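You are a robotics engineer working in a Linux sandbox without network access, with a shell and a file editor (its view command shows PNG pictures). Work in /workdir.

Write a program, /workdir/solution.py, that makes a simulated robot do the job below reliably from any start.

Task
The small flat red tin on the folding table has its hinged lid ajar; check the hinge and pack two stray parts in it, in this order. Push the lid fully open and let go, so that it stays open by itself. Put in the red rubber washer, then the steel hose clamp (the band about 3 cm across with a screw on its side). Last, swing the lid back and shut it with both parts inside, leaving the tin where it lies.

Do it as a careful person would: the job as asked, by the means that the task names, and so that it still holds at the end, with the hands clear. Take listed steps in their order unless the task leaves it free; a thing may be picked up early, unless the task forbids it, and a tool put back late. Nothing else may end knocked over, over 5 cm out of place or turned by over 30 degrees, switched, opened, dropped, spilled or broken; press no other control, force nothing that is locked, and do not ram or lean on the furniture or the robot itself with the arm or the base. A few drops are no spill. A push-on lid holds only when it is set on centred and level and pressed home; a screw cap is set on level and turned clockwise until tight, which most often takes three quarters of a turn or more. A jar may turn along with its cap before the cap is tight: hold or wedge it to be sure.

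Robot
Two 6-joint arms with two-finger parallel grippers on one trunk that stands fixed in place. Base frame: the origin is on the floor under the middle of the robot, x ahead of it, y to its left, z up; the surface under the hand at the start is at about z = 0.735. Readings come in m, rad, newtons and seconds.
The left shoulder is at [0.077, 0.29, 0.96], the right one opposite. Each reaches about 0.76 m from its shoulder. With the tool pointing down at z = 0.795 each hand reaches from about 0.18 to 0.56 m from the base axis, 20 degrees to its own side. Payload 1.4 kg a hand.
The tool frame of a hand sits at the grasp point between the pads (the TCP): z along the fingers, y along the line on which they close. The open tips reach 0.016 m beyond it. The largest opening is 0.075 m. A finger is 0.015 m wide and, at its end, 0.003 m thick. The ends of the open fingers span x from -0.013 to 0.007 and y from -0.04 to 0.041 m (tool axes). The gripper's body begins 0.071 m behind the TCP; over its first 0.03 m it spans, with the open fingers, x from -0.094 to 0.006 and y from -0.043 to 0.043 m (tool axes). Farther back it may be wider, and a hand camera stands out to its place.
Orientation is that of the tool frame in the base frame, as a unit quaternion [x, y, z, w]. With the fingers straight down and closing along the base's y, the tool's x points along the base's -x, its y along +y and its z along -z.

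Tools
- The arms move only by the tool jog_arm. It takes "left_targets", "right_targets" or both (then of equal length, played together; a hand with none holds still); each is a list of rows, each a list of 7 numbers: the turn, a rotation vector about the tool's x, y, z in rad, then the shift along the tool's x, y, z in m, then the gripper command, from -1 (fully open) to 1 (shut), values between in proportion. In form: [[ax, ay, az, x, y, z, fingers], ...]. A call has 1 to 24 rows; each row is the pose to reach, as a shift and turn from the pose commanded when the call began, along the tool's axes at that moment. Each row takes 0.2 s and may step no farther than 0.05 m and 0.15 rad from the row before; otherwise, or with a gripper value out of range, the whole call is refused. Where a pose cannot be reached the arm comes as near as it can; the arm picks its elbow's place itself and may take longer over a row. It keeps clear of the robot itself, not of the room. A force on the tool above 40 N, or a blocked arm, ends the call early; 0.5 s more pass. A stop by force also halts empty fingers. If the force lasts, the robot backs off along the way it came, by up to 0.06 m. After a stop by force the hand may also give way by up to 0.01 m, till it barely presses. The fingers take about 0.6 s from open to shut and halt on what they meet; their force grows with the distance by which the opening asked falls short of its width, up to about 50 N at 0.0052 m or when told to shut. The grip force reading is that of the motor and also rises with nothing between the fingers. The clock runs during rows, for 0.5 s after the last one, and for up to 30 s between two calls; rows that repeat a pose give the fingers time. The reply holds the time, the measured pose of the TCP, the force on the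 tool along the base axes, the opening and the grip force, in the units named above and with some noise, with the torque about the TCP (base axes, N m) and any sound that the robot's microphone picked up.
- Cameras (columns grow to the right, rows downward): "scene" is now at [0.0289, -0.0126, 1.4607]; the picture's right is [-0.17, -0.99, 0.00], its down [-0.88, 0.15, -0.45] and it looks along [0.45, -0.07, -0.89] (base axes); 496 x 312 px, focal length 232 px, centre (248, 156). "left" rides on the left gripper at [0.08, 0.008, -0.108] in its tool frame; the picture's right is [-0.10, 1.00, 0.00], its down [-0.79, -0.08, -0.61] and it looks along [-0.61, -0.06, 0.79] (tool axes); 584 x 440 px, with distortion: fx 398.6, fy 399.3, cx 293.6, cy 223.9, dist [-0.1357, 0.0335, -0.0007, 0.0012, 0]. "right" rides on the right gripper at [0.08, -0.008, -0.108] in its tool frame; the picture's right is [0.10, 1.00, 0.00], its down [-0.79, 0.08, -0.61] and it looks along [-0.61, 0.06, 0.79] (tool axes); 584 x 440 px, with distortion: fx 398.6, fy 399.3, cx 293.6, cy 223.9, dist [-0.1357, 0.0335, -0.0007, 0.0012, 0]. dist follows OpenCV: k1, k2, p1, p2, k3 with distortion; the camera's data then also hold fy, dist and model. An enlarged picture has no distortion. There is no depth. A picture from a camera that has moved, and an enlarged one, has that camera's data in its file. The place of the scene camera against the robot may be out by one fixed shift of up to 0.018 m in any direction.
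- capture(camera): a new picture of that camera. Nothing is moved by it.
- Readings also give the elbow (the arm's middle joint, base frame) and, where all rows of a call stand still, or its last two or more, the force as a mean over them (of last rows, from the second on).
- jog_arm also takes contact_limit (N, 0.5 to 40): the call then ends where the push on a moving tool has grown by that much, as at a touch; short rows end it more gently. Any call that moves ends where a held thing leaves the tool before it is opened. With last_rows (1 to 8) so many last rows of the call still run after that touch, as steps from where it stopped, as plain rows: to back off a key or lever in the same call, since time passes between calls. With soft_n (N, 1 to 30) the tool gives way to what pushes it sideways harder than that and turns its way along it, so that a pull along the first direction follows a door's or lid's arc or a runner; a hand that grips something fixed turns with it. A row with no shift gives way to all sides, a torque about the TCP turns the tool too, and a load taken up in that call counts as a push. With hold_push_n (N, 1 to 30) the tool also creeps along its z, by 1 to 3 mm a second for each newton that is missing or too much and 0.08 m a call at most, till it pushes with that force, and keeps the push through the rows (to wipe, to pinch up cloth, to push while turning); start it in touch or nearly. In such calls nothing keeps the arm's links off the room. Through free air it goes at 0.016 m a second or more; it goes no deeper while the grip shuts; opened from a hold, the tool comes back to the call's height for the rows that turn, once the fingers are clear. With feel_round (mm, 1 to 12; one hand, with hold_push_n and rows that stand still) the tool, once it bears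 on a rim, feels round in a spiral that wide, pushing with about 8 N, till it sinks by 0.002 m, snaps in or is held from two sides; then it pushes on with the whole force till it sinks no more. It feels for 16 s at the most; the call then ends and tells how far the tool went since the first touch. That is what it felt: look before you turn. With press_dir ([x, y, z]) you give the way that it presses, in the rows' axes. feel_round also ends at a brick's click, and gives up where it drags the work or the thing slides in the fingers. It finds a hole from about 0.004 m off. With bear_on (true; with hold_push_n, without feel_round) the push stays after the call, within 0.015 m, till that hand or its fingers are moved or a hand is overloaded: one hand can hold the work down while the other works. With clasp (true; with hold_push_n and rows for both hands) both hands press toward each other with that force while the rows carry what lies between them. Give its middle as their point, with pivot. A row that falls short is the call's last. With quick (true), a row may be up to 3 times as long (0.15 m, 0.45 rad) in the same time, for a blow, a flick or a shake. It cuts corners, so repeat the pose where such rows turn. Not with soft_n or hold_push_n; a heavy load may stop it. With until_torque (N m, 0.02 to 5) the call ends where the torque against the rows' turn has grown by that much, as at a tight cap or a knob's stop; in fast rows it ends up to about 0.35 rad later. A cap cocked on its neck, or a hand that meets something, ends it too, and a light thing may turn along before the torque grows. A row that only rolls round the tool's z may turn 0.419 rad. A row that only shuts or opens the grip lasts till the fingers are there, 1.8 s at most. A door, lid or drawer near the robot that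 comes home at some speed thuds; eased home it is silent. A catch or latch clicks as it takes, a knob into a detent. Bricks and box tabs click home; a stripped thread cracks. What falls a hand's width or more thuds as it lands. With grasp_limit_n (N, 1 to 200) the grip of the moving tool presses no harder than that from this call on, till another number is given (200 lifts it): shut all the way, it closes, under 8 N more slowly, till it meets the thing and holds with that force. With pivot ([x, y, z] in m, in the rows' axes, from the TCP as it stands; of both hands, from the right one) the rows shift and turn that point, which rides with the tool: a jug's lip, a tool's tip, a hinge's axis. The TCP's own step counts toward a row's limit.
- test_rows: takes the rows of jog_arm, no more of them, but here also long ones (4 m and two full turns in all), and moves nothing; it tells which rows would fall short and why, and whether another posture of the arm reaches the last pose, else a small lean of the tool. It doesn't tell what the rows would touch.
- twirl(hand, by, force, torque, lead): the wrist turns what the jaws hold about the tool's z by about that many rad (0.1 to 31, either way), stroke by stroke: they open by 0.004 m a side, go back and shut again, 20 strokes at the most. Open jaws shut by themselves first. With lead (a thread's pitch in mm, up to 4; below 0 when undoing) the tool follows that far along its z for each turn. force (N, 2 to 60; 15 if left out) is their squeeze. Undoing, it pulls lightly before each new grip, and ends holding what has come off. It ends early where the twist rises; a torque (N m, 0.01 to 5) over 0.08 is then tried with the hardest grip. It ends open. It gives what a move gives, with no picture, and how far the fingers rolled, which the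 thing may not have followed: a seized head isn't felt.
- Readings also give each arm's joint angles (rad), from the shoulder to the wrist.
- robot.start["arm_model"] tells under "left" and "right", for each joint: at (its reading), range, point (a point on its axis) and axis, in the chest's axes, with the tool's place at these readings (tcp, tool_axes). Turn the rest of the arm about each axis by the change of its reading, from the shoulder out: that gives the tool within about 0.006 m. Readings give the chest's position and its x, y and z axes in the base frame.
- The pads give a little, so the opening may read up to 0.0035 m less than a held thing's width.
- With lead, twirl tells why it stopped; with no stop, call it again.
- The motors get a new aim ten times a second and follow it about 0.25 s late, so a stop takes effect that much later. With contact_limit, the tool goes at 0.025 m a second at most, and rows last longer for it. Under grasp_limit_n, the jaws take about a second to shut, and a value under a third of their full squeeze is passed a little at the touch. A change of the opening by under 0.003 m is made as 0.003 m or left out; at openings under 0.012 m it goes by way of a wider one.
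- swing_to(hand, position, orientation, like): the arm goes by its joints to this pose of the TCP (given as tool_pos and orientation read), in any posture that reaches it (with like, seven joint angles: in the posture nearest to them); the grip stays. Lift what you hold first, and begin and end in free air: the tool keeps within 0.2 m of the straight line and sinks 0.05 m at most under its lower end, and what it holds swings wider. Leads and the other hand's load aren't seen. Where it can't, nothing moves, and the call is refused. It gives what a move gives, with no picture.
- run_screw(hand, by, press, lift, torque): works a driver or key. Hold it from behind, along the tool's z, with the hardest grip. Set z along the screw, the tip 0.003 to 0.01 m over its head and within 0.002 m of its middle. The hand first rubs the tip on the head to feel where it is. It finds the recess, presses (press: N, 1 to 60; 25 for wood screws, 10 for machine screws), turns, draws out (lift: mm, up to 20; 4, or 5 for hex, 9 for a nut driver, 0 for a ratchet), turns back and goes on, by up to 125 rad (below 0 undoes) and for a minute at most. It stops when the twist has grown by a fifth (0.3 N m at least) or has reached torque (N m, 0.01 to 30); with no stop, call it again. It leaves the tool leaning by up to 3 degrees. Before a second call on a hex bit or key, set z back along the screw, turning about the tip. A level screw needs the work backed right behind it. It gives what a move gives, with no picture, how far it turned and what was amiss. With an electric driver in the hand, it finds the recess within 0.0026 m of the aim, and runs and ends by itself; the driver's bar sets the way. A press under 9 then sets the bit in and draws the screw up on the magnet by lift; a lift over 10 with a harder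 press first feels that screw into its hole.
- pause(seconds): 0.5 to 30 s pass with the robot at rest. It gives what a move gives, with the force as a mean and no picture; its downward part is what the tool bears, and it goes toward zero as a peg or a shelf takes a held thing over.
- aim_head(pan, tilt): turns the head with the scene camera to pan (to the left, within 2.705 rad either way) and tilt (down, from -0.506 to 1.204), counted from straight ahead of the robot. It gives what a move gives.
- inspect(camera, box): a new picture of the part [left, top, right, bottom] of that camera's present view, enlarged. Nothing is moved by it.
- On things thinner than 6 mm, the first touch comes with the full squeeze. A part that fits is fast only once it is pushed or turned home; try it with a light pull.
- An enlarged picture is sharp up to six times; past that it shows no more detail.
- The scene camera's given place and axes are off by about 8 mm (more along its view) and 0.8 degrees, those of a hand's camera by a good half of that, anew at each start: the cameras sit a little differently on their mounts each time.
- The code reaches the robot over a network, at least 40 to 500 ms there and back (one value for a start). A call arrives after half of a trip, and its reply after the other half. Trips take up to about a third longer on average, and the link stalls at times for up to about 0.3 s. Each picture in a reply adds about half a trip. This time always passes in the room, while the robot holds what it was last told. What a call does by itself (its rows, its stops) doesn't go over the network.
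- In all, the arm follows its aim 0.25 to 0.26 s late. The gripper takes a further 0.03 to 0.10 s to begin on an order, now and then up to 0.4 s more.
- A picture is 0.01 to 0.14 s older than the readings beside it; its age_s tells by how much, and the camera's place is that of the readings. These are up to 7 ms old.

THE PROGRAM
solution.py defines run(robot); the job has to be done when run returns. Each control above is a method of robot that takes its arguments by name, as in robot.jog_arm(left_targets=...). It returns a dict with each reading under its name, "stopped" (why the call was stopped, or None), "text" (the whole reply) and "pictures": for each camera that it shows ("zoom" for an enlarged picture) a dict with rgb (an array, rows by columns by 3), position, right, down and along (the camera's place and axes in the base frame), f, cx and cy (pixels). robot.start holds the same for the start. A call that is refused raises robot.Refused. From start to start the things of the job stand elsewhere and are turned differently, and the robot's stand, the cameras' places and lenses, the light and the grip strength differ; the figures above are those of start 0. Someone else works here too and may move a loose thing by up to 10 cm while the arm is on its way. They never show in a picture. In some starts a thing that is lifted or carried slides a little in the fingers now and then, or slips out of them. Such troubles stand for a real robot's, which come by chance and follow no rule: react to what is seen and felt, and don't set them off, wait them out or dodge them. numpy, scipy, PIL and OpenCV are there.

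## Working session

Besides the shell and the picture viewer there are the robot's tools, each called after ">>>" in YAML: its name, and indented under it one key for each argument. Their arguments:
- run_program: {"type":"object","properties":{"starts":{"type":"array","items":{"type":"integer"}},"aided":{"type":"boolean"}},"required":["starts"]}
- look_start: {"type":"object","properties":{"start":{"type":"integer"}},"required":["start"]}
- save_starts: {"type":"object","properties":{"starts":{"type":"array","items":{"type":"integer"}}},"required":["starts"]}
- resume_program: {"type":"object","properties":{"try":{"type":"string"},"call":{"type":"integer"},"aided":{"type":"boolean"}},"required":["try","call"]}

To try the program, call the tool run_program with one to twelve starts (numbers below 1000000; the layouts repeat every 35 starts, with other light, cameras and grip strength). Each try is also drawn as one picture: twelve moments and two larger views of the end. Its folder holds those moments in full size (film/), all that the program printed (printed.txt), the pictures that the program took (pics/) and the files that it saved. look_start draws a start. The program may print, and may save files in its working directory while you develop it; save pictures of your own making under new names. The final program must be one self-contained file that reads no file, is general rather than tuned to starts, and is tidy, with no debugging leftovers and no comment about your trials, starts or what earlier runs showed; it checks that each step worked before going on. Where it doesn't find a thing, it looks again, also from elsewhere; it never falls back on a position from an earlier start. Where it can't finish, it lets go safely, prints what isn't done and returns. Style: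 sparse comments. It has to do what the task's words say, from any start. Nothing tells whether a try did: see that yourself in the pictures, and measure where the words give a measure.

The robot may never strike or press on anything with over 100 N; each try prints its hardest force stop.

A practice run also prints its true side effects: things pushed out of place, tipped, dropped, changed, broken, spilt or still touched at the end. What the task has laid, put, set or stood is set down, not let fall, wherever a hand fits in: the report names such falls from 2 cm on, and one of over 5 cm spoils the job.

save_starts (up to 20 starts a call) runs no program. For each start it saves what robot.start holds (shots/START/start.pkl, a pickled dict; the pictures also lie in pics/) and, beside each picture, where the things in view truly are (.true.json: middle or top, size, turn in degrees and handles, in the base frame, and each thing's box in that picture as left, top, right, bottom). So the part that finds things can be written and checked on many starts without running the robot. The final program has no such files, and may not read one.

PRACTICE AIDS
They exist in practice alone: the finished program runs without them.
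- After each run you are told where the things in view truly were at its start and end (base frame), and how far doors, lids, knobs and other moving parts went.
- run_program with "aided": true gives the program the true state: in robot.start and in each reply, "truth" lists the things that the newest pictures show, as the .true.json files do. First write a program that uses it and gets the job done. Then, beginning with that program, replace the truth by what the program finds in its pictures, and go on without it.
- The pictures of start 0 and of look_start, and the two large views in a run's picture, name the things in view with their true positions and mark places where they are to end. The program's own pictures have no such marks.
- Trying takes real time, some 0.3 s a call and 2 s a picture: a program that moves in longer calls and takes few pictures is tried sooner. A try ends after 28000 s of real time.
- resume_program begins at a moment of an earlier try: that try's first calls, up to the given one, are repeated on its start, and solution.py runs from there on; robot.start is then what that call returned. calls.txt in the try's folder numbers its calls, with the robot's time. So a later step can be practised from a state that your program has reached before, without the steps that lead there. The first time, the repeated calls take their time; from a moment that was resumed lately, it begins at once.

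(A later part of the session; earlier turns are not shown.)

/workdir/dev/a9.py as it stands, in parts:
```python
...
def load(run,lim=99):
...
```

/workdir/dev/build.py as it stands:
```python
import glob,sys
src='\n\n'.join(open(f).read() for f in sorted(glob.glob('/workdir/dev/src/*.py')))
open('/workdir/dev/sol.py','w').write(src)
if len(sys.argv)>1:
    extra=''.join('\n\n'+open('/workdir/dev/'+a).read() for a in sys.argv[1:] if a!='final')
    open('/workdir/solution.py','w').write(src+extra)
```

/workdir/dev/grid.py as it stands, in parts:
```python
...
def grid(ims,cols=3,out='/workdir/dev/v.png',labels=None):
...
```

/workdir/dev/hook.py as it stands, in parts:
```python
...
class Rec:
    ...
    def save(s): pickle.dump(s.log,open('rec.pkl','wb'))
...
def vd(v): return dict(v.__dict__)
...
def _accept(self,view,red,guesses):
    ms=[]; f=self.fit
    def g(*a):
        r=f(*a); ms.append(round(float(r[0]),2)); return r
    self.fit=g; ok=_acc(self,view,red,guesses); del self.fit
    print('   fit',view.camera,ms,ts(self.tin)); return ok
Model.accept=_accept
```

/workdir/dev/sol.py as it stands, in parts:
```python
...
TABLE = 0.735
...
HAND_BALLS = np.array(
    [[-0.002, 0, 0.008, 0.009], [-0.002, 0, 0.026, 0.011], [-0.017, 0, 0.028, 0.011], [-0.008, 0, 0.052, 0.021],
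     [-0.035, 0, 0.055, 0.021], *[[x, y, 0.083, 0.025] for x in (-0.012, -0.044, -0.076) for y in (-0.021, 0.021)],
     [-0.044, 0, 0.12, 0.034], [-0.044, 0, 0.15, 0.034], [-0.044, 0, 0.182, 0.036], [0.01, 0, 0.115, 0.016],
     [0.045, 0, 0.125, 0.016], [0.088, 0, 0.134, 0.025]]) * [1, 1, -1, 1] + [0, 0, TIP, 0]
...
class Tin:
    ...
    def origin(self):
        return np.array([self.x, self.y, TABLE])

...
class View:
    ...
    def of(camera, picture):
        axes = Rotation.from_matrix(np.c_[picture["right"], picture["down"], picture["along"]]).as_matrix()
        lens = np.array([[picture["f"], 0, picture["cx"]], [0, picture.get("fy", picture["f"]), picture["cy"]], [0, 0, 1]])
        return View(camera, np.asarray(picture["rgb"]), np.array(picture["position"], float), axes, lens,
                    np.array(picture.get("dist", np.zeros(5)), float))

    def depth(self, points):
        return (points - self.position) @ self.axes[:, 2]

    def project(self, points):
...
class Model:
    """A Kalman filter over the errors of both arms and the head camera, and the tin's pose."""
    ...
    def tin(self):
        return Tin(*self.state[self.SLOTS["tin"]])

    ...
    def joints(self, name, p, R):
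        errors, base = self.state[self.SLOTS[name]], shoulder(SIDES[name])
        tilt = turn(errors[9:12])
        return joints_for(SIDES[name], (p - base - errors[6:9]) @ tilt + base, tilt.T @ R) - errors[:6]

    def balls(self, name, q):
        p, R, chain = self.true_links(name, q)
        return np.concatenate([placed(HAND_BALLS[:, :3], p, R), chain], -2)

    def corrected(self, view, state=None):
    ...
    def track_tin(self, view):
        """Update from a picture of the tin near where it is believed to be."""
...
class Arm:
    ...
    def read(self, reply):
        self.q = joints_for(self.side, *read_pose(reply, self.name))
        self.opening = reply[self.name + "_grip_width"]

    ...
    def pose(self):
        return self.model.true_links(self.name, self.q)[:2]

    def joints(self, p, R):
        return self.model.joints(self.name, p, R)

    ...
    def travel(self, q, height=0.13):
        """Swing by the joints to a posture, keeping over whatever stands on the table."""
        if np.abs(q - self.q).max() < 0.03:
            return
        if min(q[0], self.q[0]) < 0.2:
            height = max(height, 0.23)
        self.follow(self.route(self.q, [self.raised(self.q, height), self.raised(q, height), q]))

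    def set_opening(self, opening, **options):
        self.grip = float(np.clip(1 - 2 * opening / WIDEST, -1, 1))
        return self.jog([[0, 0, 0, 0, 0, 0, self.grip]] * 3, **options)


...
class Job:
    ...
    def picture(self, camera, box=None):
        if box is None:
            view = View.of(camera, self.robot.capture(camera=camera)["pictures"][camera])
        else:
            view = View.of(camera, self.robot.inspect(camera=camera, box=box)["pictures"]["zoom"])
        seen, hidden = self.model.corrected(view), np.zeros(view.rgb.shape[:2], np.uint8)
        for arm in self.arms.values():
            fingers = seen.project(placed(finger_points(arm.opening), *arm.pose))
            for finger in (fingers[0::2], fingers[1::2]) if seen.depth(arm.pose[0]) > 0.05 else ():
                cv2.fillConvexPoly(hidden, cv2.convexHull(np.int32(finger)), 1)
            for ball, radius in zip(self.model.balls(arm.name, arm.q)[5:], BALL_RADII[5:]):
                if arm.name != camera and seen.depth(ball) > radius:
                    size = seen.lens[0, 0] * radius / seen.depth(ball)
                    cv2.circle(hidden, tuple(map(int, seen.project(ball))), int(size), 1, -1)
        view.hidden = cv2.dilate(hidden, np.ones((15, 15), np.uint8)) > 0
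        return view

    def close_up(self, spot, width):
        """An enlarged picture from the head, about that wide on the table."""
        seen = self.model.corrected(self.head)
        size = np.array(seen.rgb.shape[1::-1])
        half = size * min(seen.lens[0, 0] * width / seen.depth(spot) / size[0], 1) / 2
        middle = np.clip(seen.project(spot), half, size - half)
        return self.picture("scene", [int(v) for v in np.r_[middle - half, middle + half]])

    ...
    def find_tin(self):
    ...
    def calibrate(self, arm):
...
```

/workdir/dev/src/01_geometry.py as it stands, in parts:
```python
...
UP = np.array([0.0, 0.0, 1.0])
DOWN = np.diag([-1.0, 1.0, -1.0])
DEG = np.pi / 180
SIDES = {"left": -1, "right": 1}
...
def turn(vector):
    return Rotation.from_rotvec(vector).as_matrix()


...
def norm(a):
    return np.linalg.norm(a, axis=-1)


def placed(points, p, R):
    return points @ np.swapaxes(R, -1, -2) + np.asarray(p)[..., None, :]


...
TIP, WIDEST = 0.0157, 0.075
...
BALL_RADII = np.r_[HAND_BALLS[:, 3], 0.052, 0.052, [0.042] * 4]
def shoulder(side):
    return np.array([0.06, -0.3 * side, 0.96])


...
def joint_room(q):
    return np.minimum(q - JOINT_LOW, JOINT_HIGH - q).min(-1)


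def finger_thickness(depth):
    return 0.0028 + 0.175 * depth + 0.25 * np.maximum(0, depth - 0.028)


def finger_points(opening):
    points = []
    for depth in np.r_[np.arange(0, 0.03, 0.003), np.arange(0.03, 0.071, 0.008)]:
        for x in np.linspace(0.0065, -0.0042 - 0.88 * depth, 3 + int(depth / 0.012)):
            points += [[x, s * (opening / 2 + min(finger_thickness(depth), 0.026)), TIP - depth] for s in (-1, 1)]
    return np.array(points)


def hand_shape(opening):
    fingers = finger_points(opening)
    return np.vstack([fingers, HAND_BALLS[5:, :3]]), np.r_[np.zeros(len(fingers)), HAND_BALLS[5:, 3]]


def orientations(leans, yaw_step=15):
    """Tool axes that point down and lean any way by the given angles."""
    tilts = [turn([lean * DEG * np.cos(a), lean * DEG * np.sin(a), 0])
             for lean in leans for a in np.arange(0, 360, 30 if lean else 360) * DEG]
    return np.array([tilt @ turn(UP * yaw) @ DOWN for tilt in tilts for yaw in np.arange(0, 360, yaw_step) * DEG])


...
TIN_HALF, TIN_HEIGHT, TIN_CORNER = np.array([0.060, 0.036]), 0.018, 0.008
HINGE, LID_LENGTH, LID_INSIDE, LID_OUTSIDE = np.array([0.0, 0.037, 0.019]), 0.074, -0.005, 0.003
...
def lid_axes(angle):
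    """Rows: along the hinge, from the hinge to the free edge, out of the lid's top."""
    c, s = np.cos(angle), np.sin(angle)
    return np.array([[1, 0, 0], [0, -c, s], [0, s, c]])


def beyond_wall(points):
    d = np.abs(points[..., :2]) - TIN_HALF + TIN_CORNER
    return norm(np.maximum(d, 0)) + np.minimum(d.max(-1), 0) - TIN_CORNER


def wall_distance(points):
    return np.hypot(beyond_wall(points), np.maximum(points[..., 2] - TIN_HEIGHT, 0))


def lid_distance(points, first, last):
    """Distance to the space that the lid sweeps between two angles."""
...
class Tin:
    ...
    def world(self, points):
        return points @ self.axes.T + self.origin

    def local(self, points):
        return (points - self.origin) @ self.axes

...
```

View /workdir/dev/v.png

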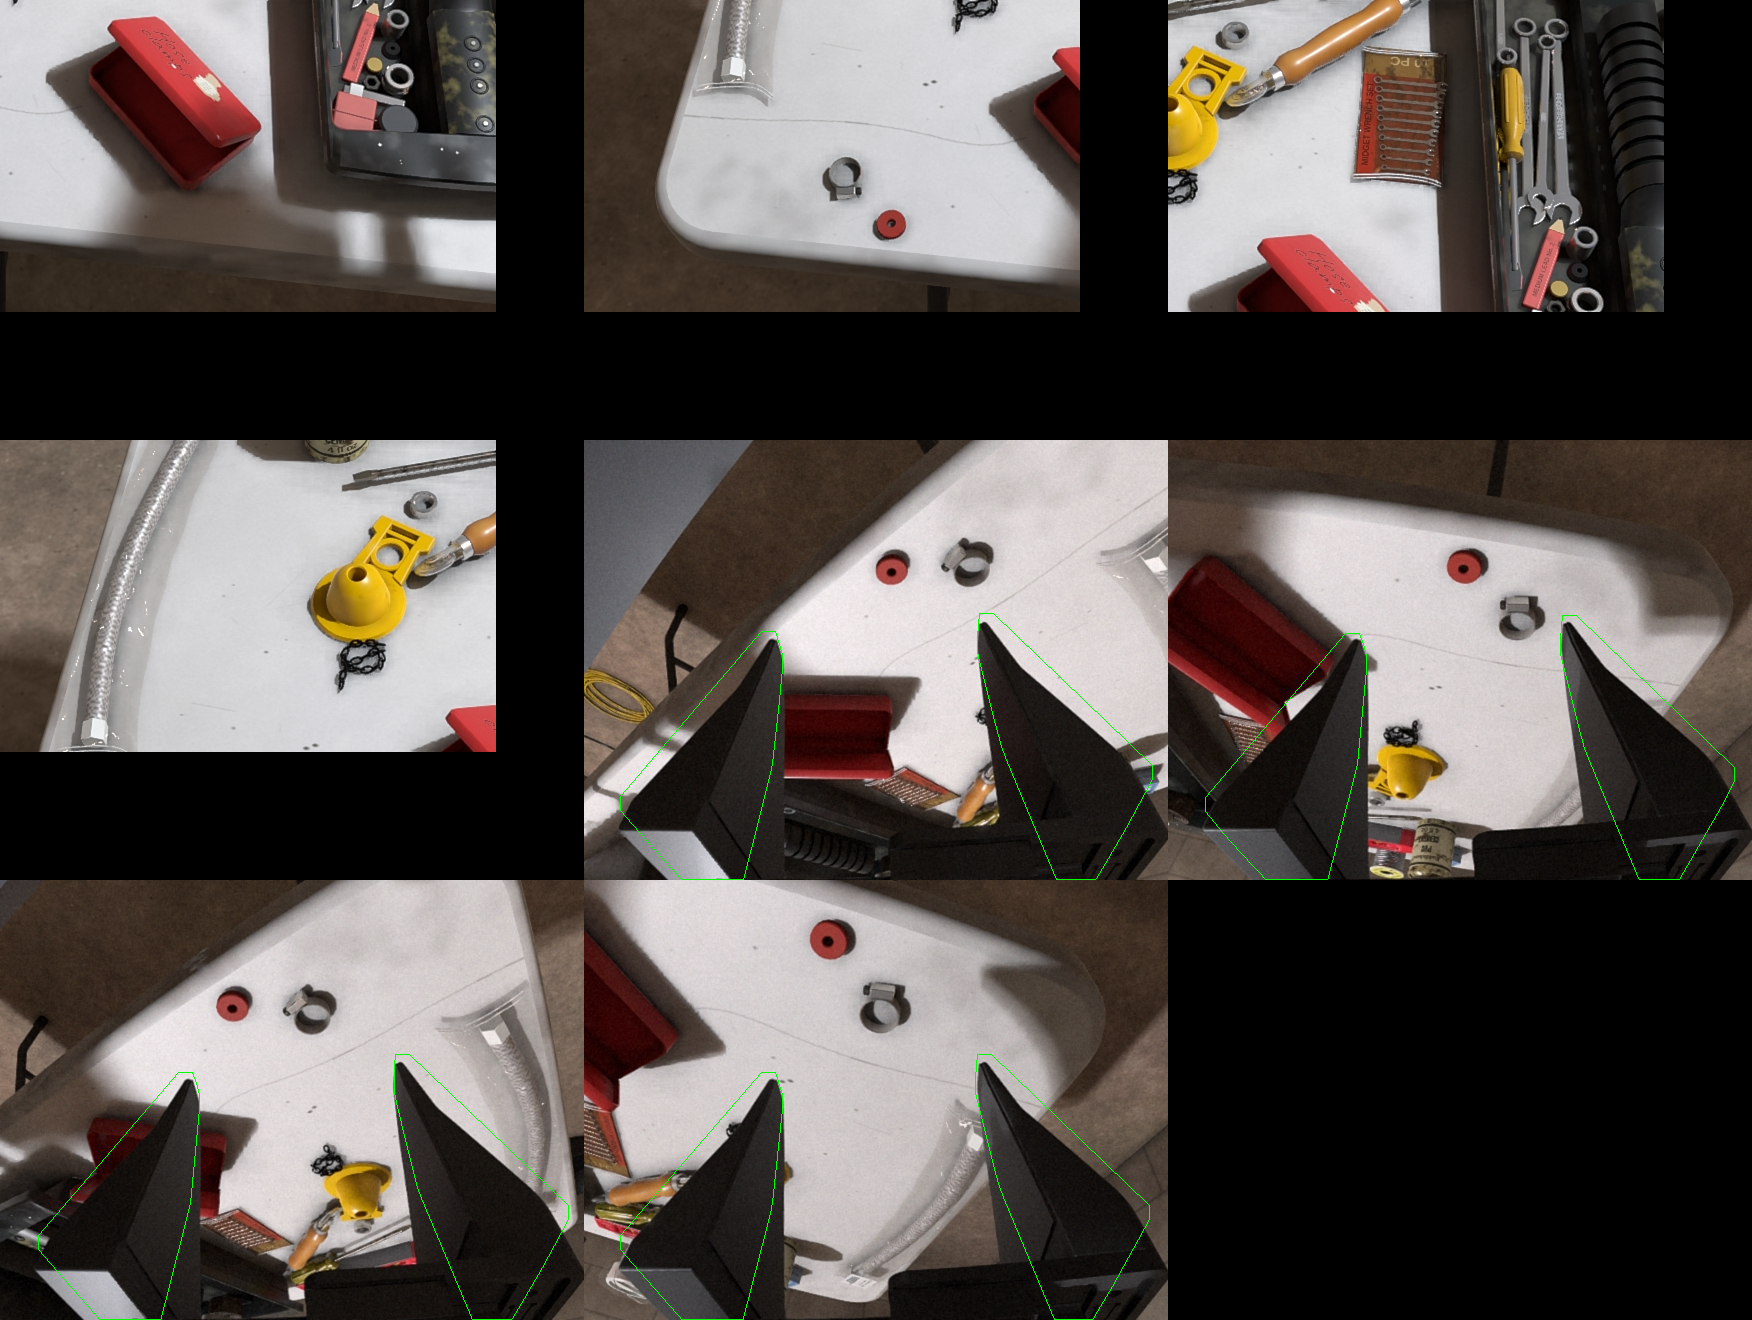

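```bash
cd /workdir/dev/src && python - <<'E'
s=open('01_geometry.py').read()
s=s.replace('''def finger_points(opening):
    points = []''','''def finger_points(opening, outside=True):
    """Points on the two fingers' outer or inner faces, by turns."""
    points = []''')
s=s.replace('''            points += [[x, s * (opening / 2 + min(finger_thickness(depth), 0.026)), TIP - depth] for s in (-1, 1)]''','''            y = opening / 2 + outside * min(finger_thickness(depth), 0.026)
            points += [[x, -y, TIP - depth], [x, y, TIP - depth]]''')
open('01_geometry.py','w').write(s)
s=open('05_job.py').read()
s=s.replace('''            fingers = seen.project(placed(finger_points(arm.opening), *arm.pose))
''','''            faces = np.vstack([finger_points(arm.opening), finger_points(arm.opening, outside=False)])
            fingers = seen.project(placed(faces, *arm.pose))
''')
open('05_job.py','w').write(s)
E
cat > 04_plan.py <<'E'
# ---------------------------------------------------------------- planning the work on the lid

CLUTTER = 0.055


def headroom(points, radii):
    """How far a hand (in the tin's frame) stays over anything that may stand round the tin."""
    beside = beyond_wall(points) + radii > 0.014
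    return np.where(beside, points[..., 2] - radii - CLUTTER, 1.0).min(-1)


def shortfall(value, least, wanted):
    """A cost that is 0 from the wanted value up, 1 at the least, and endless under it."""
    return np.where(value < least, np.inf, (np.maximum(wanted - value, 0) / (wanted - least)) ** 2)


def lid_contact(shape, angle, opening, radius, x):
    """Where (in the tin's frame) a hand of this turned shape touches the lid, and how slanted that contact is."""
    axes, sign = lid_axes(angle), 1 if opening else -1
    along, out, up = np.moveaxis(shape @ axes.T, -1, 0)

    def offset(radius, x):
        over = (out + radius < LID_LENGTH) & (out + radius > 0) & (np.abs(along + x) < TIN_HALF[0])
        face = np.where(out + radius > LID_LENGTH - 0.004, LID_INSIDE, 0.002) if opening else LID_OUTSIDE
        return sign * np.where(over, sign * (face - up), 0.1).min(-1)

    slant = np.hypot((offset(radius - 0.006, x) - offset(radius + 0.006, x)) / 0.012,
                     (offset(radius, x - 0.005) - offset(radius, x + 0.005)) / 0.01)
    return HINGE + x * axes[0] + radius * axes[1] + offset(radius, x)[..., None] * axes[2], slant


@dataclass
class Stance:
    """A hand's axes and its fingertips' place across the tin, with its postures and their cost."""
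    name: str
    R: np.ndarray
    spot: np.ndarray
    postures: np.ndarray
    cost: float


class LidPlan:
    """Chooses how one hand pushes the lid between two angles while, if need be, the other holds the tin down."""
    POINTS, RADII = hand_shape(0.0)
    SHAPE = POINTS - TIP * UP
    AXES = orientations([0, 12, 24, 36, 48])

    def __init__(self, model, first, last, contents=()):
        self.model, self.tin, self.first, self.last, self.contents = model, model.tin, first, last, contents
        self.opening = last > first

    def tool(self, tip, R):
        return self.tin.world(tip) - TIP * R[..., 2], R

    def shape(self, R):
        return placed(self.SHAPE, np.zeros(3), self.tin.axes.T @ R)

    def reachable(self, name):
        return self.AXES[joint_room(self.model.joints(name, self.tin.origin + 0.04 * UP, self.AXES)) > -0.3]

    def radius(self, angle):
        if self.opening:
            return np.interp(angle, [45 * DEG, 90 * DEG], [0.056, 0.060])
        return np.interp(angle, [40 * DEG, 100 * DEG], [0.052, 0.059])

    def touch(self, R, x, angle):
        return lid_contact(self.shape(R)[..., self.RADII == 0, :], angle, self.opening, self.radius(angle), x)

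    def aside(self, angle, gap):
        return lid_axes(angle)[2] * (-gap if self.opening else gap)

    def floor_spot(self, R, spot):
        return np.array([*spot, 0.001]) - self.shape(R)[..., 2].min(-1)[..., None] * UP

    def holds(self, name):
        R, found = self.reachable(name), []
        shape = self.shape(R)
        for spot in product([-0.042, -0.021, 0.0, 0.021, 0.042], [-0.023, -0.016, -0.009]):
            tip = self.floor_spot(R, spot)
            points = shape + tip[:, None]
            backed = points - 0.04 * (self.tin.axes.T @ R)[:, None, :, 2]
            lid = np.minimum(*[(lid_distance(at, self.first, self.last) - self.RADII).min(-1) for at in (points, backed)])
            p = self.tool(tip, R)[0]
            q = self.model.joints(name, np.array([p, p - 0.08 * R[..., 2]]), R)
            cost = (shortfall((wall_distance(points) - self.RADII).min(-1), 0.004, 0.008) + shortfall(lid, 0.005, 0.012)
                    + shortfall(headroom(points, self.RADII), 0.0, 0.015) + shortfall(joint_room(q).min(0), 0.03, 0.2))
            for part in self.contents:
                cost += shortfall(norm(points - self.tin.local(part.place)).min(-1) - part.reach, 0.002, 0.01)
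            found += [Stance(name, R[i], np.array(spot), q[:1, i], cost[i]) for i in np.flatnonzero(cost < np.inf)]
        return found

    def pushes(self, name):
        R, found = self.reachable(name), []
        shape, angles = self.shape(R), np.linspace(self.first, self.last, 4)
        for x in (-0.044, -0.022, 0.0, 0.022, 0.044):
            tips, slants = map(np.array, zip(*[self.touch(R, x, angle) for angle in angles]))
            tips = np.array([tips[0] + self.aside(self.first, 0.012), *tips])
            points = shape + tips[:, :, None]
            p = self.tool(tips, R)[0]
            q = self.model.joints(name, np.array([*p, p[0] - 0.06 * R[..., 2], p[-1] - 0.06 * R[..., 2]]), R)
            bulk = np.min([(lid_distance(at[:, self.RADII > 0], angle, angle) - self.RADII[self.RADII > 0]).min(-1)
                           for at, angle in zip(points[1:], angles)], 0)
            cost = (slants.max(0) ** 2 + shortfall(bulk, 0.005, 0.015) + shortfall(joint_room(q).min(0), 0.03, 0.2)
                    + shortfall(headroom(points, self.RADII).min(0), 0.0, 0.015) + 0.3 * (x / 0.044) ** 2
                    + shortfall((wall_distance(points) - self.RADII).min((0, 2)), 0.002, 0.003))
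            found += [Stance(name, R[i], np.array([x]), q[:5, i], cost[i]) for i in np.flatnonzero(cost < 6)]
        return found

    def pairs(self):
        """Holds and pushes that keep clear of each other, the best first."""
        found = []
        for holder, pusher in [("left", "right"), ("right", "left")]:
            holds, pushes = (sorted(stances, key=lambda stance: stance.cost)[:900]
                             for stances in (self.holds(holder), self.pushes(pusher)))
            if not holds or not pushes:
                continue
            moving = self.model.balls(pusher, np.array([push.postures for push in pushes]))
            moving, radii = moving.reshape(-1, 3), np.resize(BALL_RADII, moving.size // 3)
            own, x = np.array([[push.cost, push.spot[0]] for push in pushes]).T
            for hold in holds:
                gaps = cdist(self.model.balls(holder, hold.postures[0]), moving) - BALL_RADII[:, None]
                gap = (gaps.min(0) - radii).reshape(len(pushes), -1).min(1)
                cost = hold.cost + own + ((x - hold.spot[0]) / 0.06) ** 2 + 2 * shortfall(gap, 0.012, 0.04)
                found.append((cost.min(), hold, pushes[cost.argmin()]))
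        return [pair for pair in sorted(found, key=lambda pair: pair[0]) if pair[0] < np.inf]
E
cd /workdir; python dev/build.py; cat > dev/off.py <<'E'
import sys,pickle,json,glob,time; sys.path.insert(0,'/workdir/dev')
from sol import *
np.set_printoptions(suppress=True,linewidth=200,precision=3)
def layout(s):
    st=pickle.load(open(f'/workdir/shots/{s}/start.pkl','rb')); T={}
    for f in glob.glob(f'/workdir/shots/{s}/pics/*.true.json'):
        j=json.load(open(f)); j=j if isinstance(j,list) else [v for v in j.values() if isinstance(v,list)][0]
        for t in j: T[t['name']]=t
    l=T['red tin lid']; t=T['hose clamp tin']; m=Model(st)
    m.state[42:]=[t['centre'][0],t['centre'][1],np.arctan2(-l['axis'][1],-l['axis'][0]),np.radians(l['now'])]
    return st,m,T
def desc(P,s):
    R=P.tin.axes.T@s.R; b=-R[:,2]
    return '%s %s lean%2.0f@%4.0f x@%4.0f c%.1f'%(s.name[0],np.round(s.spot*1e3).astype(int),np.degrees(np.arccos(b[2])),np.degrees(np.arctan2(b[1],b[0])),np.degrees(np.arctan2(R[1,0],R[0,0])),s.cost)
E
cat > dev/t3.py <<'E'
from off import *
for s in map(int,sys.argv[1:]):
    st,m,T=layout(s); o='%2d yaw%5.0f'%(s,np.degrees(m.tin.yaw))
    for a,b in [(45,130),(130,60)]:
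        t=time.time(); P=LidPlan(m,a*DEG,b*DEG); pr=P.pairs()
        o+=' | '+('%.1f H %s P %s'%(pr[0][0],desc(P,pr[0][1]),desc(P,pr[0][2])) if pr else 'NONE')+' %.0fs'%(time.time()-t)
    print(o,flush=True)
E
cd dev; export OMP_NUM_THREADS=1 OPENBLAS_NUM_THREADS=1; (python t3.py 0 1 2 4 7 10 11 14 > /tmp/a &  python t3.py 18 19 20 25 28 30 31 34 > /tmp/b; wait); cat /tmp/a /tmp/b
```

```text
 0 yaw   -4 | NONE 3s | NONE 2s
 1 yaw    6 | NONE 2s | NONE 2s
 2 yaw   -5 | NONE 2s | NONE 2s
 4 yaw -135 | NONE 2s | NONE 2s
 7 yaw -119 | NONE 2s | NONE 2s
10 yaw -142 | NONE 3s | NONE 3s
11 yaw  -46 | NONE 2s | NONE 2s
14 yaw -161 | NONE 2s | NONE 2s
18 yaw  -69 | NONE 3s | NONE 2s
19 yaw  174 | NONE 2s | NONE 2s
20 yaw  177 | NONE 2s | NONE 2s
25 yaw  158 | NONE 2s | NONE 2s
28 yaw  -90 | NONE 2s | NONE 2s
30 yaw   59 | NONE 2s | NONE 2s
31 yaw  138 | NONE 2s | NONE 2s
34 yaw -156 | NONE 2s | NONE 2s
```

```bash
cd /workdir/dev; cat > t4.py <<'E'
from off import *
st,m,T=layout(int(sys.argv[1]))
for a,b in [(45,130),(130,60)]:
    P=LidPlan(m,a*DEG,b*DEG)
    for n in SIDES:
        H=sorted(P.holds(n),key=lambda s:s.cost); U=sorted(P.pushes(n),key=lambda s:s.cost); print(a,n,len(P.reachable(n)),len(H),len(U))
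        for s in H[:3]+U[:3]: print('    ',desc(P,s))
E
python t4.py 2
```

```text
45 left 702 0 2
     l [-44] lean36@-175 x@ 167 c3.2
     l [-44] lean36@-175 x@ 134 c3.2
45 right 766 0 159
     r [0] lean36@-115 x@ 167 c0.4
     r [0] lean36@ -85 x@-175 c0.5
     r [-22] lean36@-115 x@ 167 c0.5
130 left 702 0 0
130 right 766 0 0
```

```bash
cd /workdir/dev; cat > t4.py <<'E'
from off import *
st,m,T=layout(int(sys.argv[1]))
P=LidPlan(m,130*DEG,60*DEG); name='right'; self=P
R=P.reachable(name); shape=P.shape(R)
for spot in [(0,-0.016)]:
    tip = self.floor_spot(R, spot)
    points = shape + tip[:, None]
    lid=(lid_distance(points, self.first, self.last) - self.RADII).min(-1)
    w=(wall_distance(points) - self.RADII).min(-1); h=headroom(points, self.RADII)
    p = self.tool(tip, R)[0]; q = self.model.joints(name, np.array([p, p - 0.08 * R[..., 2]]), R)
    for n,v in [('lid',lid),('w',w),('h',h),('j',joint_room(q).min(0))]: print(n,np.percentile(v,[0,25,50,75,90,100]))
    ok=(lid>0.005)&(w>0.004)&(joint_room(q).min(0)>0.03); print(ok.sum(), np.sort(h[ok])[-20:])
E
python t4.py 2
```

```text
lid [-0.034 -0.025 -0.024 -0.005  0.017  0.042]
w [-0.005  0.001  0.006  0.011  0.014  0.017]
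h [-0.077 -0.034 -0.018 -0.006  0.004  0.019]
j [-0.646 -0.066  0.242  0.537  0.736  0.92 ]
0 []
```

```bash
cd /workdir/dev; cat > t4.py <<'E'
from off import *
st,m,T=layout(int(sys.argv[1]))
P=LidPlan(m,130*DEG,60*DEG); name='right'; self=P
R=P.reachable(name); shape=P.shape(R)
print(P.SHAPE.min(0),P.SHAPE.max(0),len(P.SHAPE))
for spot in [(0,-0.016),(-0.042,-0.016)]:
    tip = self.floor_spot(R, spot)
    points = shape + tip[:, None]
    lid=(lid_distance(points, self.first, self.last) - self.RADII).min(-1)
    w=(wall_distance(points) - self.RADII).min(-1); h=headroom(points, self.RADII)
    p = self.tool(tip, R)[0]; q = self.model.joints(name, np.array([p, p - 0.08 * R[..., 2]]), R); j=joint_room(q).min(0)
    sc=np.minimum(np.minimum(lid-0.005,w-0.004),(j-0.03)/10)
    for i in np.argsort(-sc)[:10]: print(desc(P,Stance(name,R[i],np.array(spot),None,0)),np.round([lid[i],w[i],h[i],j[i]],3))
E
python t4.py 2
```

```text
[-0.076 -0.026 -0.182] [0.088 0.026 0.   ] 168
r [  0 -16] lean36@-145 x@ 150 c0.0 [ 0.004  0.002 -0.018  0.386]
r [  0 -16] lean48@-145 x@ 159 c0.0 [ 0.008  0.002 -0.031  0.151]
r [  0 -16] lean36@ -55 x@-170 c0.0 [ 0.005  0.002 -0.042  0.062]
r [  0 -16] lean36@-115 x@-150 c0.0 [ 0.005  0.001 -0.02   0.691]
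r [  0 -16] lean36@-115 x@-180 c0.0 [ 0.013  0.001 -0.023  0.716]
r [  0 -16] lean24@-145 x@ 111 c0.0 [ 0.011  0.001 -0.034  0.442]
r [  0 -16] lean36@ -85 x@ 160 c0.0 [ 0.024  0.001 -0.042  0.716]
r [  0 -16] lean36@-115 x@ 167 c0.0 [ 0.017  0.001 -0.024  0.711]
r [  0 -16] lean48@ -85 x@-126 c0.0 [ 0.013  0.001 -0.041  0.634]
r [  0 -16] lean24@ -85 x@ 171 c0.0 [ 0.004  0.001 -0.021  0.686]
r [-42 -16] lean36@ -55 x@-170 c0.0 [ 0.004  0.002 -0.042  0.262]
r [-42 -16] lean36@-115 x@-150 c0.0 [ 0.005  0.001 -0.02   0.51 ]
r [-42 -16] lean36@-115 x@-180 c0.0 [ 0.013  0.001 -0.023  0.531]
r [-42 -16] lean48@-175 x@ 129 c0.0 [ 0.004  0.001 -0.033  0.022]
r [-42 -16] lean24@-145 x@ 111 c0.0 [ 0.011  0.001 -0.034  0.377]
r [-42 -16] lean36@ -85 x@ 160 c0.0 [ 0.024  0.001 -0.042  0.823]
r [-42 -16] lean36@-115 x@ 167 c0.0 [ 0.017  0.001 -0.024  0.524]
r [-42 -16] lean48@ -85 x@-126 c0.0 [ 0.013  0.001 -0.041  0.634]
r [-42 -16] lean24@ -85 x@ 171 c0.0 [ 0.004  0.001 -0.021  0.789]
r [-42 -16] lean36@-115 x@ -97 c0.0 [ 0.002  0.003 -0.019  0.406]
```

```bash
cd /workdir; cat > dev/x_shape.py <<'E'
def run(robot):
    r=Rec(robot); J=Job(r); out=[]
    try:
        J.find_tin(); J.model.track_tin(J.close_up(J.model.tin.origin+0.02*UP,0.3))
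        a=J.left; J.calibrate(a); a.set_opening(0)
        for roll in [0,45,90,-45,-90]:
            az=np.arctan2(-0.2,0.3); R=turn(UP*az)@turn([0,-75*DEG,0])@DOWN@turn(UP*roll*DEG); p=np.array([0.47,0.03,0.93])
            q=a.joints(p,R); print(joint_room(q)); a.travel(q,0.05)
            v=J.close_up(a.pose[0]-0.05*a.pose[1][:,2],0.3); out.append(('shape',vd(J.model.corrected(v)),a.pose))
        J.robot.aim_head(pan=0,tilt=-0.5); J.robot.capture(camera='scene')
    except Exception: traceback.print_exc()
    pickle.dump((out,J.model.state),open('views.pkl','wb')); r.save()
E
sed -i "s/    print('   fit',view.camera,ms,ts(self.tin)); return ok/    LOG('   fit',view.camera,ms,ts(self.tin)); return ok/" dev/hook.py
cat >> dev/hook.py <<'E'
def LOG(*a):
    with open('log.txt','a') as f: print(*a,file=f)
E
python dev/build.py hook.py x_shape.py
```

```text
(no output)
```

>>> run_program:
  starts: [2]
  aided: true

```text
start 2: the program ran to its end; ended at 50 s after 30 calls; force stops 0; side effects: none; picture: runs/011_start2/film.png
truly, at the start (base frame, m): red tin lid middle [0.426, -0.123, 0.781], turned to 45.0 degrees (shut 0.0, open 130.0); new washer middle [0.371, -0.042, 0.738], turned -16.0 degrees; hose clamp tin middle [0.425, -0.134, 0.744], turned -5.0 degrees; hose clamp middle [0.481, 0.033, 0.739], turned 89.0 degrees; rubber eraser block middle [0.415, -0.216, 0.747], turned -10.0 degrees; rubber stopper middle [0.413, -0.249, 0.746], turned 0.0 degrees; square key middle [0.436, -0.234, 0.742], turned -101.0 degrees; dark nut middle [0.448, -0.233, 0.741], turned 0.0 degrees; steel coupler middle [0.452, -0.252, 0.744], turned 0.0 degrees; brass slug middle [0.464, -0.235, 0.741], turned 0.0 degrees; carpenter pencil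 middle [0.479, -0.225, 0.741], turned -18.0 degrees; flux brush middle [0.477, -0.195, 0.741], turned 3.0 degrees; rubber washer middle [0.48, -0.25, 0.74], turned 0.0 degrees; large socket middle [0.499, -0.251, 0.748], turned 0.0 degrees; green cap middle [0.424, -0.369, 0.744], turned 0.0 degrees; pocket screwdriver middle [0.483, -0.357, 0.744], turned -4.0 degrees
truly, at the end (base frame, m): red tin lid middle [0.426, -0.123, 0.781], turned to 45.0 degrees (shut 0.0, open 130.0); new washer middle [0.371, -0.042, 0.738], turned -16.0 degrees; hose clamp tin middle [0.425, -0.134, 0.744], turned -5.0 degrees; hose clamp middle [0.481, 0.033, 0.739], turned 89.0 degrees; flapper chain middle [0.515, 0.038, 0.738], turned -90.0 degrees; toilet flapper middle [0.588, 0.04, 0.754], turned -23.0 degrees; left tool box latch middle [0.357, -0.535, 0.924], turned to 84.0 degrees (shut 0.0, open 100.0); large roller wheel middle [0.603, -0.006, 0.747], turned to 0.7 degrees (shut 0.0, open 360.0); chrome ferrule middle [0.664, 0.009, 0.74], turned -90.0 degrees; midget wrench pouch middle [0.605, -0.125, 0.738], turned -1.0 degrees; spline roller middle [0.662, -0.072, 0.747], turned -48.0 degrees; cement can cap middle [0.729, 0.086, 0.812], turned -70.0 degrees; bagged supply tube middle [0.595, 0.209, 0.745], turned -2.0 degrees; flux brush middle [0.477, -0.195, 0.741], turned 3.0 degrees; yellow pencil middle [0.562, -0.191, 0.744], turned -177.0 degrees; green cap middle [0.424, -0.369, 0.744], turned 0.0 degrees
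truly, parts that move: red tin lid turns from 0 (shut) to 130 (open) degrees: 45 at the start, 45 to 45 on the way, 45 at the end; large roller wheel turns from 0 (shut) to 360 (open) degrees: 0.7 at the start, 0.7 to 0.7 on the way, 0.7 at the end; left tool box latch turns from 0 (shut) to 100 (open) degrees: 84 at the start, 84 to 84 on the way, 84 at the end
0.5724866576370662
0.5478061011821787
0.4916739874822449
0.5498486190719776
0.4103066736814527
```

```bash
cd /workdir; cat > dev/t5.py <<'E'
import sys,pickle; sys.path.insert(0,'/workdir/dev')
from sol import *; from grid import grid
out,_=pickle.load(open(sys.argv[1]+'/views.pkl','rb'))
ims=[]
for n,v,pose in out:
    v=View(**v); im=np.uint8(255*(v.rgb/255.)**0.55)
    for u in v.project(placed(finger_points(0),*pose)): cv2.circle(im,tuple(np.int32(u)),0,(0,255,0),1)
    for b in HAND_BALLS[5:]:
        c=placed(b[None,:3],*pose)[0]; cv2.circle(im,tuple(np.int32(v.project(c))),int(v.lens[0,0]*b[3]/v.depth(c)),(255,0,0),1)
    ims.append(im)
grid(ims,3)
E
python dev/t5.py runs/011_start2
```

```text
(no output)
```

View /workdir/dev/v.png

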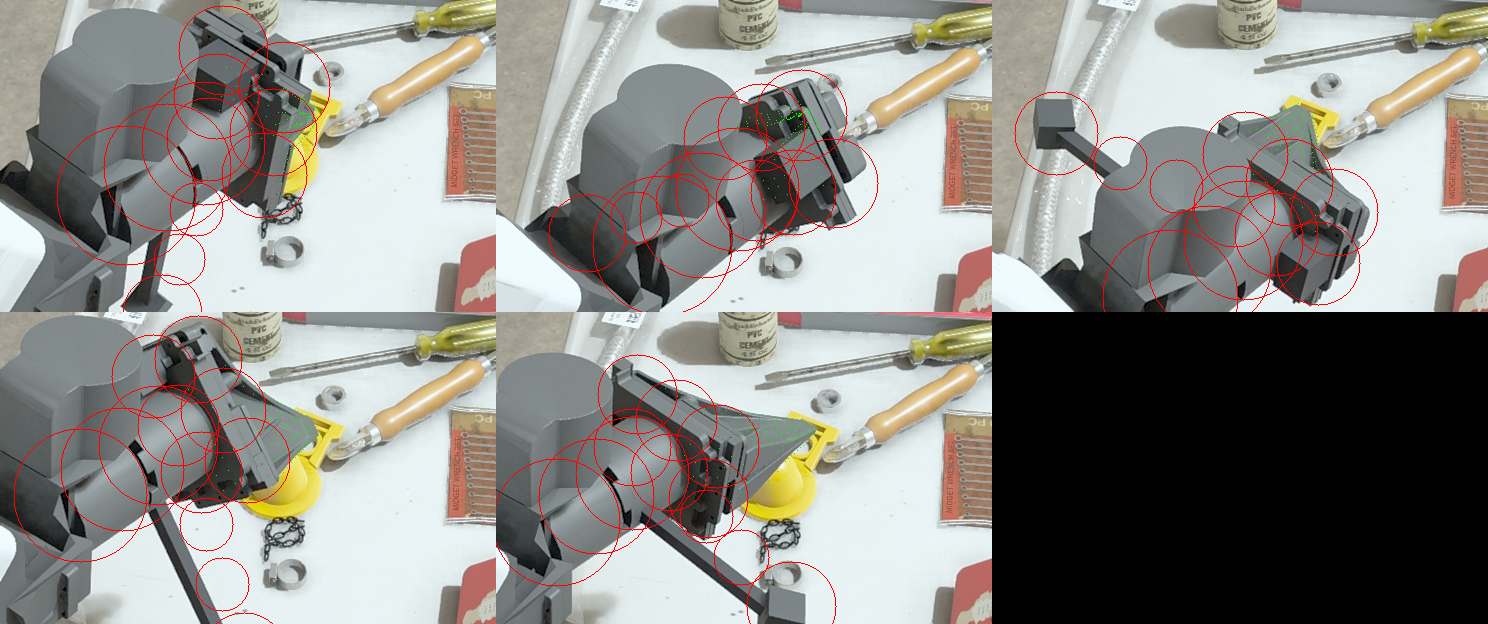

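```bash
cd /workdir; cat > dev/x_shape.py <<'E'
def run(robot):
    r=Rec(robot); J=Job(r); out=[]
    try:
        J.find_tin(); J.model.track_tin(J.close_up(J.model.tin.origin+0.02*UP,0.3))
        a=J.left; b=J.right; J.calibrate(a); J.calibrate(b); a.set_opening(0)
        p=np.array([0.37,0.10,0.87]); spot=p+0.035*UP; o=spot-shoulder(1)
        R=turn(UP*np.arctan2(o[1],o[0]))@turn([0,-62*DEG,0])@DOWN; pb=spot-R@(J.model.mounts['right'][0]+0.25*np.array([-0.37,0,0.93])); print(joint_room(b.joints(pb,R)),pb)
        b.travel(b.joints(pb,R))
        for yaw in [-128,-83,-38,7,52]:
            Ra=turn(UP*yaw*DEG)@DOWN; q=a.joints(p,Ra); a.travel(q,0.1)
            v=J.picture('right',[150,0,434,240]); out.append(('shape',vd(J.model.corrected(v)),a.pose))
        J.robot.aim_head(pan=0,tilt=-0.5); J.robot.capture(camera='scene')
    except Exception: traceback.print_exc()
    pickle.dump((out,J.model.state),open('views.pkl','wb')); r.save()
E
python dev/build.py hook.py x_shape.py
```

```text
(no output)
```

>>> run_program:
  starts: [3]
  aided: true

```text
start 3: the program ran to its end; ended at 97 s after 48 calls; force stops 0; side effects: none; picture: runs/012_start3/film.png
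truly, at the start (base frame, m): red tin lid middle [0.376, -0.073, 0.781], turned to 45.0 degrees (shut 0.0, open 130.0); new washer middle [0.367, 0.145, 0.738], turned -85.0 degrees; hose clamp tin middle [0.375, -0.084, 0.744], turned -5.0 degrees; hose clamp middle [0.356, -0.006, 0.739], turned 167.0 degrees; rubber eraser block middle [0.365, -0.166, 0.747], turned -10.0 degrees; rubber stopper middle [0.363, -0.199, 0.746], turned 0.0 degrees; square key middle [0.386, -0.184, 0.742], turned -101.0 degrees; dark nut middle [0.398, -0.183, 0.741], turned 0.0 degrees; steel coupler middle [0.402, -0.202, 0.744], turned 0.0 degrees; brass slug middle [0.414, -0.185, 0.741], turned 0.0 degrees; flux brush middle [0.427, -0.145, 0.741], turned 3.0 degrees; carpenter pencil middle [0.429, -0.175, 0.741], turned -18.0 degrees; rubber washer middle [0.43, -0.2, 0.74], turned 0.0 degrees; large socket middle [0.449, -0.201, 0.748], turned 0.0 degrees; green cap middle [0.374, -0.319, 0.744], turned 0.0 degrees; pocket screwdriver middle [0.433, -0.307, 0.744], turned -4.0 degrees
truly, at the end (base frame, m): red tin lid middle [0.376, -0.073, 0.781], turned to 45.0 degrees (shut 0.0, open 130.0); hose clamp tin middle [0.375, -0.084, 0.744], turned -5.0 degrees; hose clamp middle [0.356, -0.006, 0.739], turned 167.0 degrees; large roller wheel middle [0.553, 0.044, 0.747], turned to 0.7 degrees (shut 0.0, open 360.0); bagged supply tube middle [0.546, 0.259, 0.745], turned -2.0 degrees; midget wrench pouch middle [0.555, -0.075, 0.738], turned -1.0 degrees; spline roller middle [0.612, -0.022, 0.747], turned -48.0 degrees; rubber stopper middle [0.363, -0.199, 0.746], turned 0.0 degrees; cement can cap middle [0.679, 0.136, 0.812], turned -70.0 degrees; cement can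 middle [0.679, 0.136, 0.775], turned -70.0 degrees; large socket middle [0.449, -0.201, 0.748], turned 0.0 degrees; large screwdriver middle [0.663, 0.01, 0.748], turned 108.0 degrees; torpedo level middle [0.723, 0.007, 0.747], turned 91.0 degrees; tote tray middle [0.541, -0.244, 0.763], turned 3.0 degrees; brad box middle [0.752, 0.147, 0.746], turned 63.0 degrees; solder spool middle [0.786, 0.073, 0.756], turned -40.0 degrees
truly, parts that move: red tin lid turns from 0 (shut) to 130 (open) degrees: 45 at the start, 45 to 45 on the way, 45 at the end; left tool box latch turns from 0 (shut) to 100 (open) degrees: 84 at the start, 84 to 84 on the way, 84 at the end; large roller wheel turns from 0 (shut) to 360 (open) degrees: 0.7 at the start, 0.7 to 0.7 on the way, 0.7 at the end
0.43920411405632676 [0.29267668 0.01295394 0.95317934]
```

```bash
cd /workdir; python dev/t5.py runs/012_start3
```

```text
(no output)
```

View /workdir/dev/v.png

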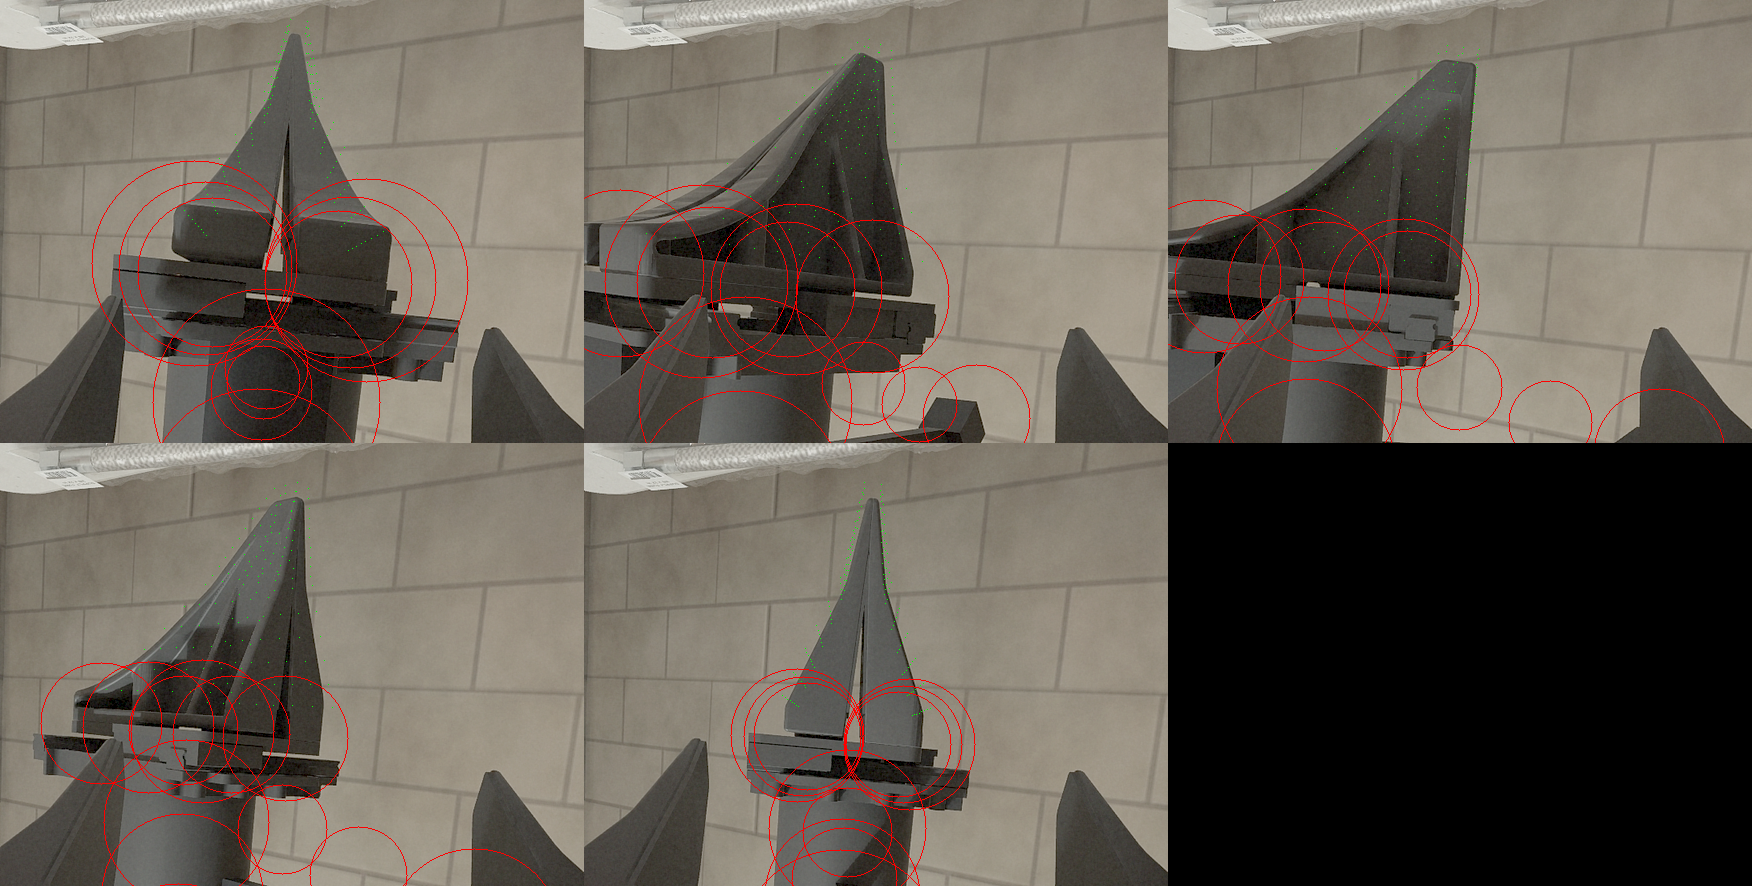

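```bash
cd /workdir; cat > dev/t6.py <<'E'
import sys,pickle; sys.path.insert(0,'/workdir/dev')
from sol import *; from grid import grid
run=sys.argv[1]; _,state=pickle.load(open(run+'/views.pkl','rb')); rec=pickle.load(open(run+'/rec.pkl','rb'))
m=Model(rec[0][2]); m.state=state; V=[]
for n,k,o in rec:
    if n=='capture' and k['camera']!='scene': V.append(m.corrected(View.of(k['camera'],o['pictures'][k['camera']])))
    if n=='inspect' and k['camera']=='scene': V.append(m.corrected(View.of('scene',o['pictures']['zoom'])))
print(len(V),m.tin)
g=np.stack(np.meshgrid(np.arange(0.13,-0.13,-0.0006),np.arange(0.15,-0.15,-0.0006))[::-1],-1)+m.tin.origin[:2]-[0,0.03]
ims=[];lab=[]
for h in [0.0,0.035,0.045,0.055]:
    P=np.dstack([g,np.full(g.shape[:2],TABLE+h)]); A=[]
    for v in [V[1],V[2],V[7]]:
        u=v.project(P).astype(np.float32); A.append(cv2.remap(v.rgb,u[...,0],u[...,1],1).mean(2))
    ims.append(np.uint8(255*(np.dstack(A)/255)**0.5)); lab.append(h)
grid(ims,4,labels=lab)
E
python dev/t6.py runs/012_start3
```

```text
14 Tin(x=np.float64(0.3744014927950889), y=np.float64(-0.08584238749419795), yaw=np.float64(6.1924538406350305), lid=np.float64(0.7828178211855082))
```

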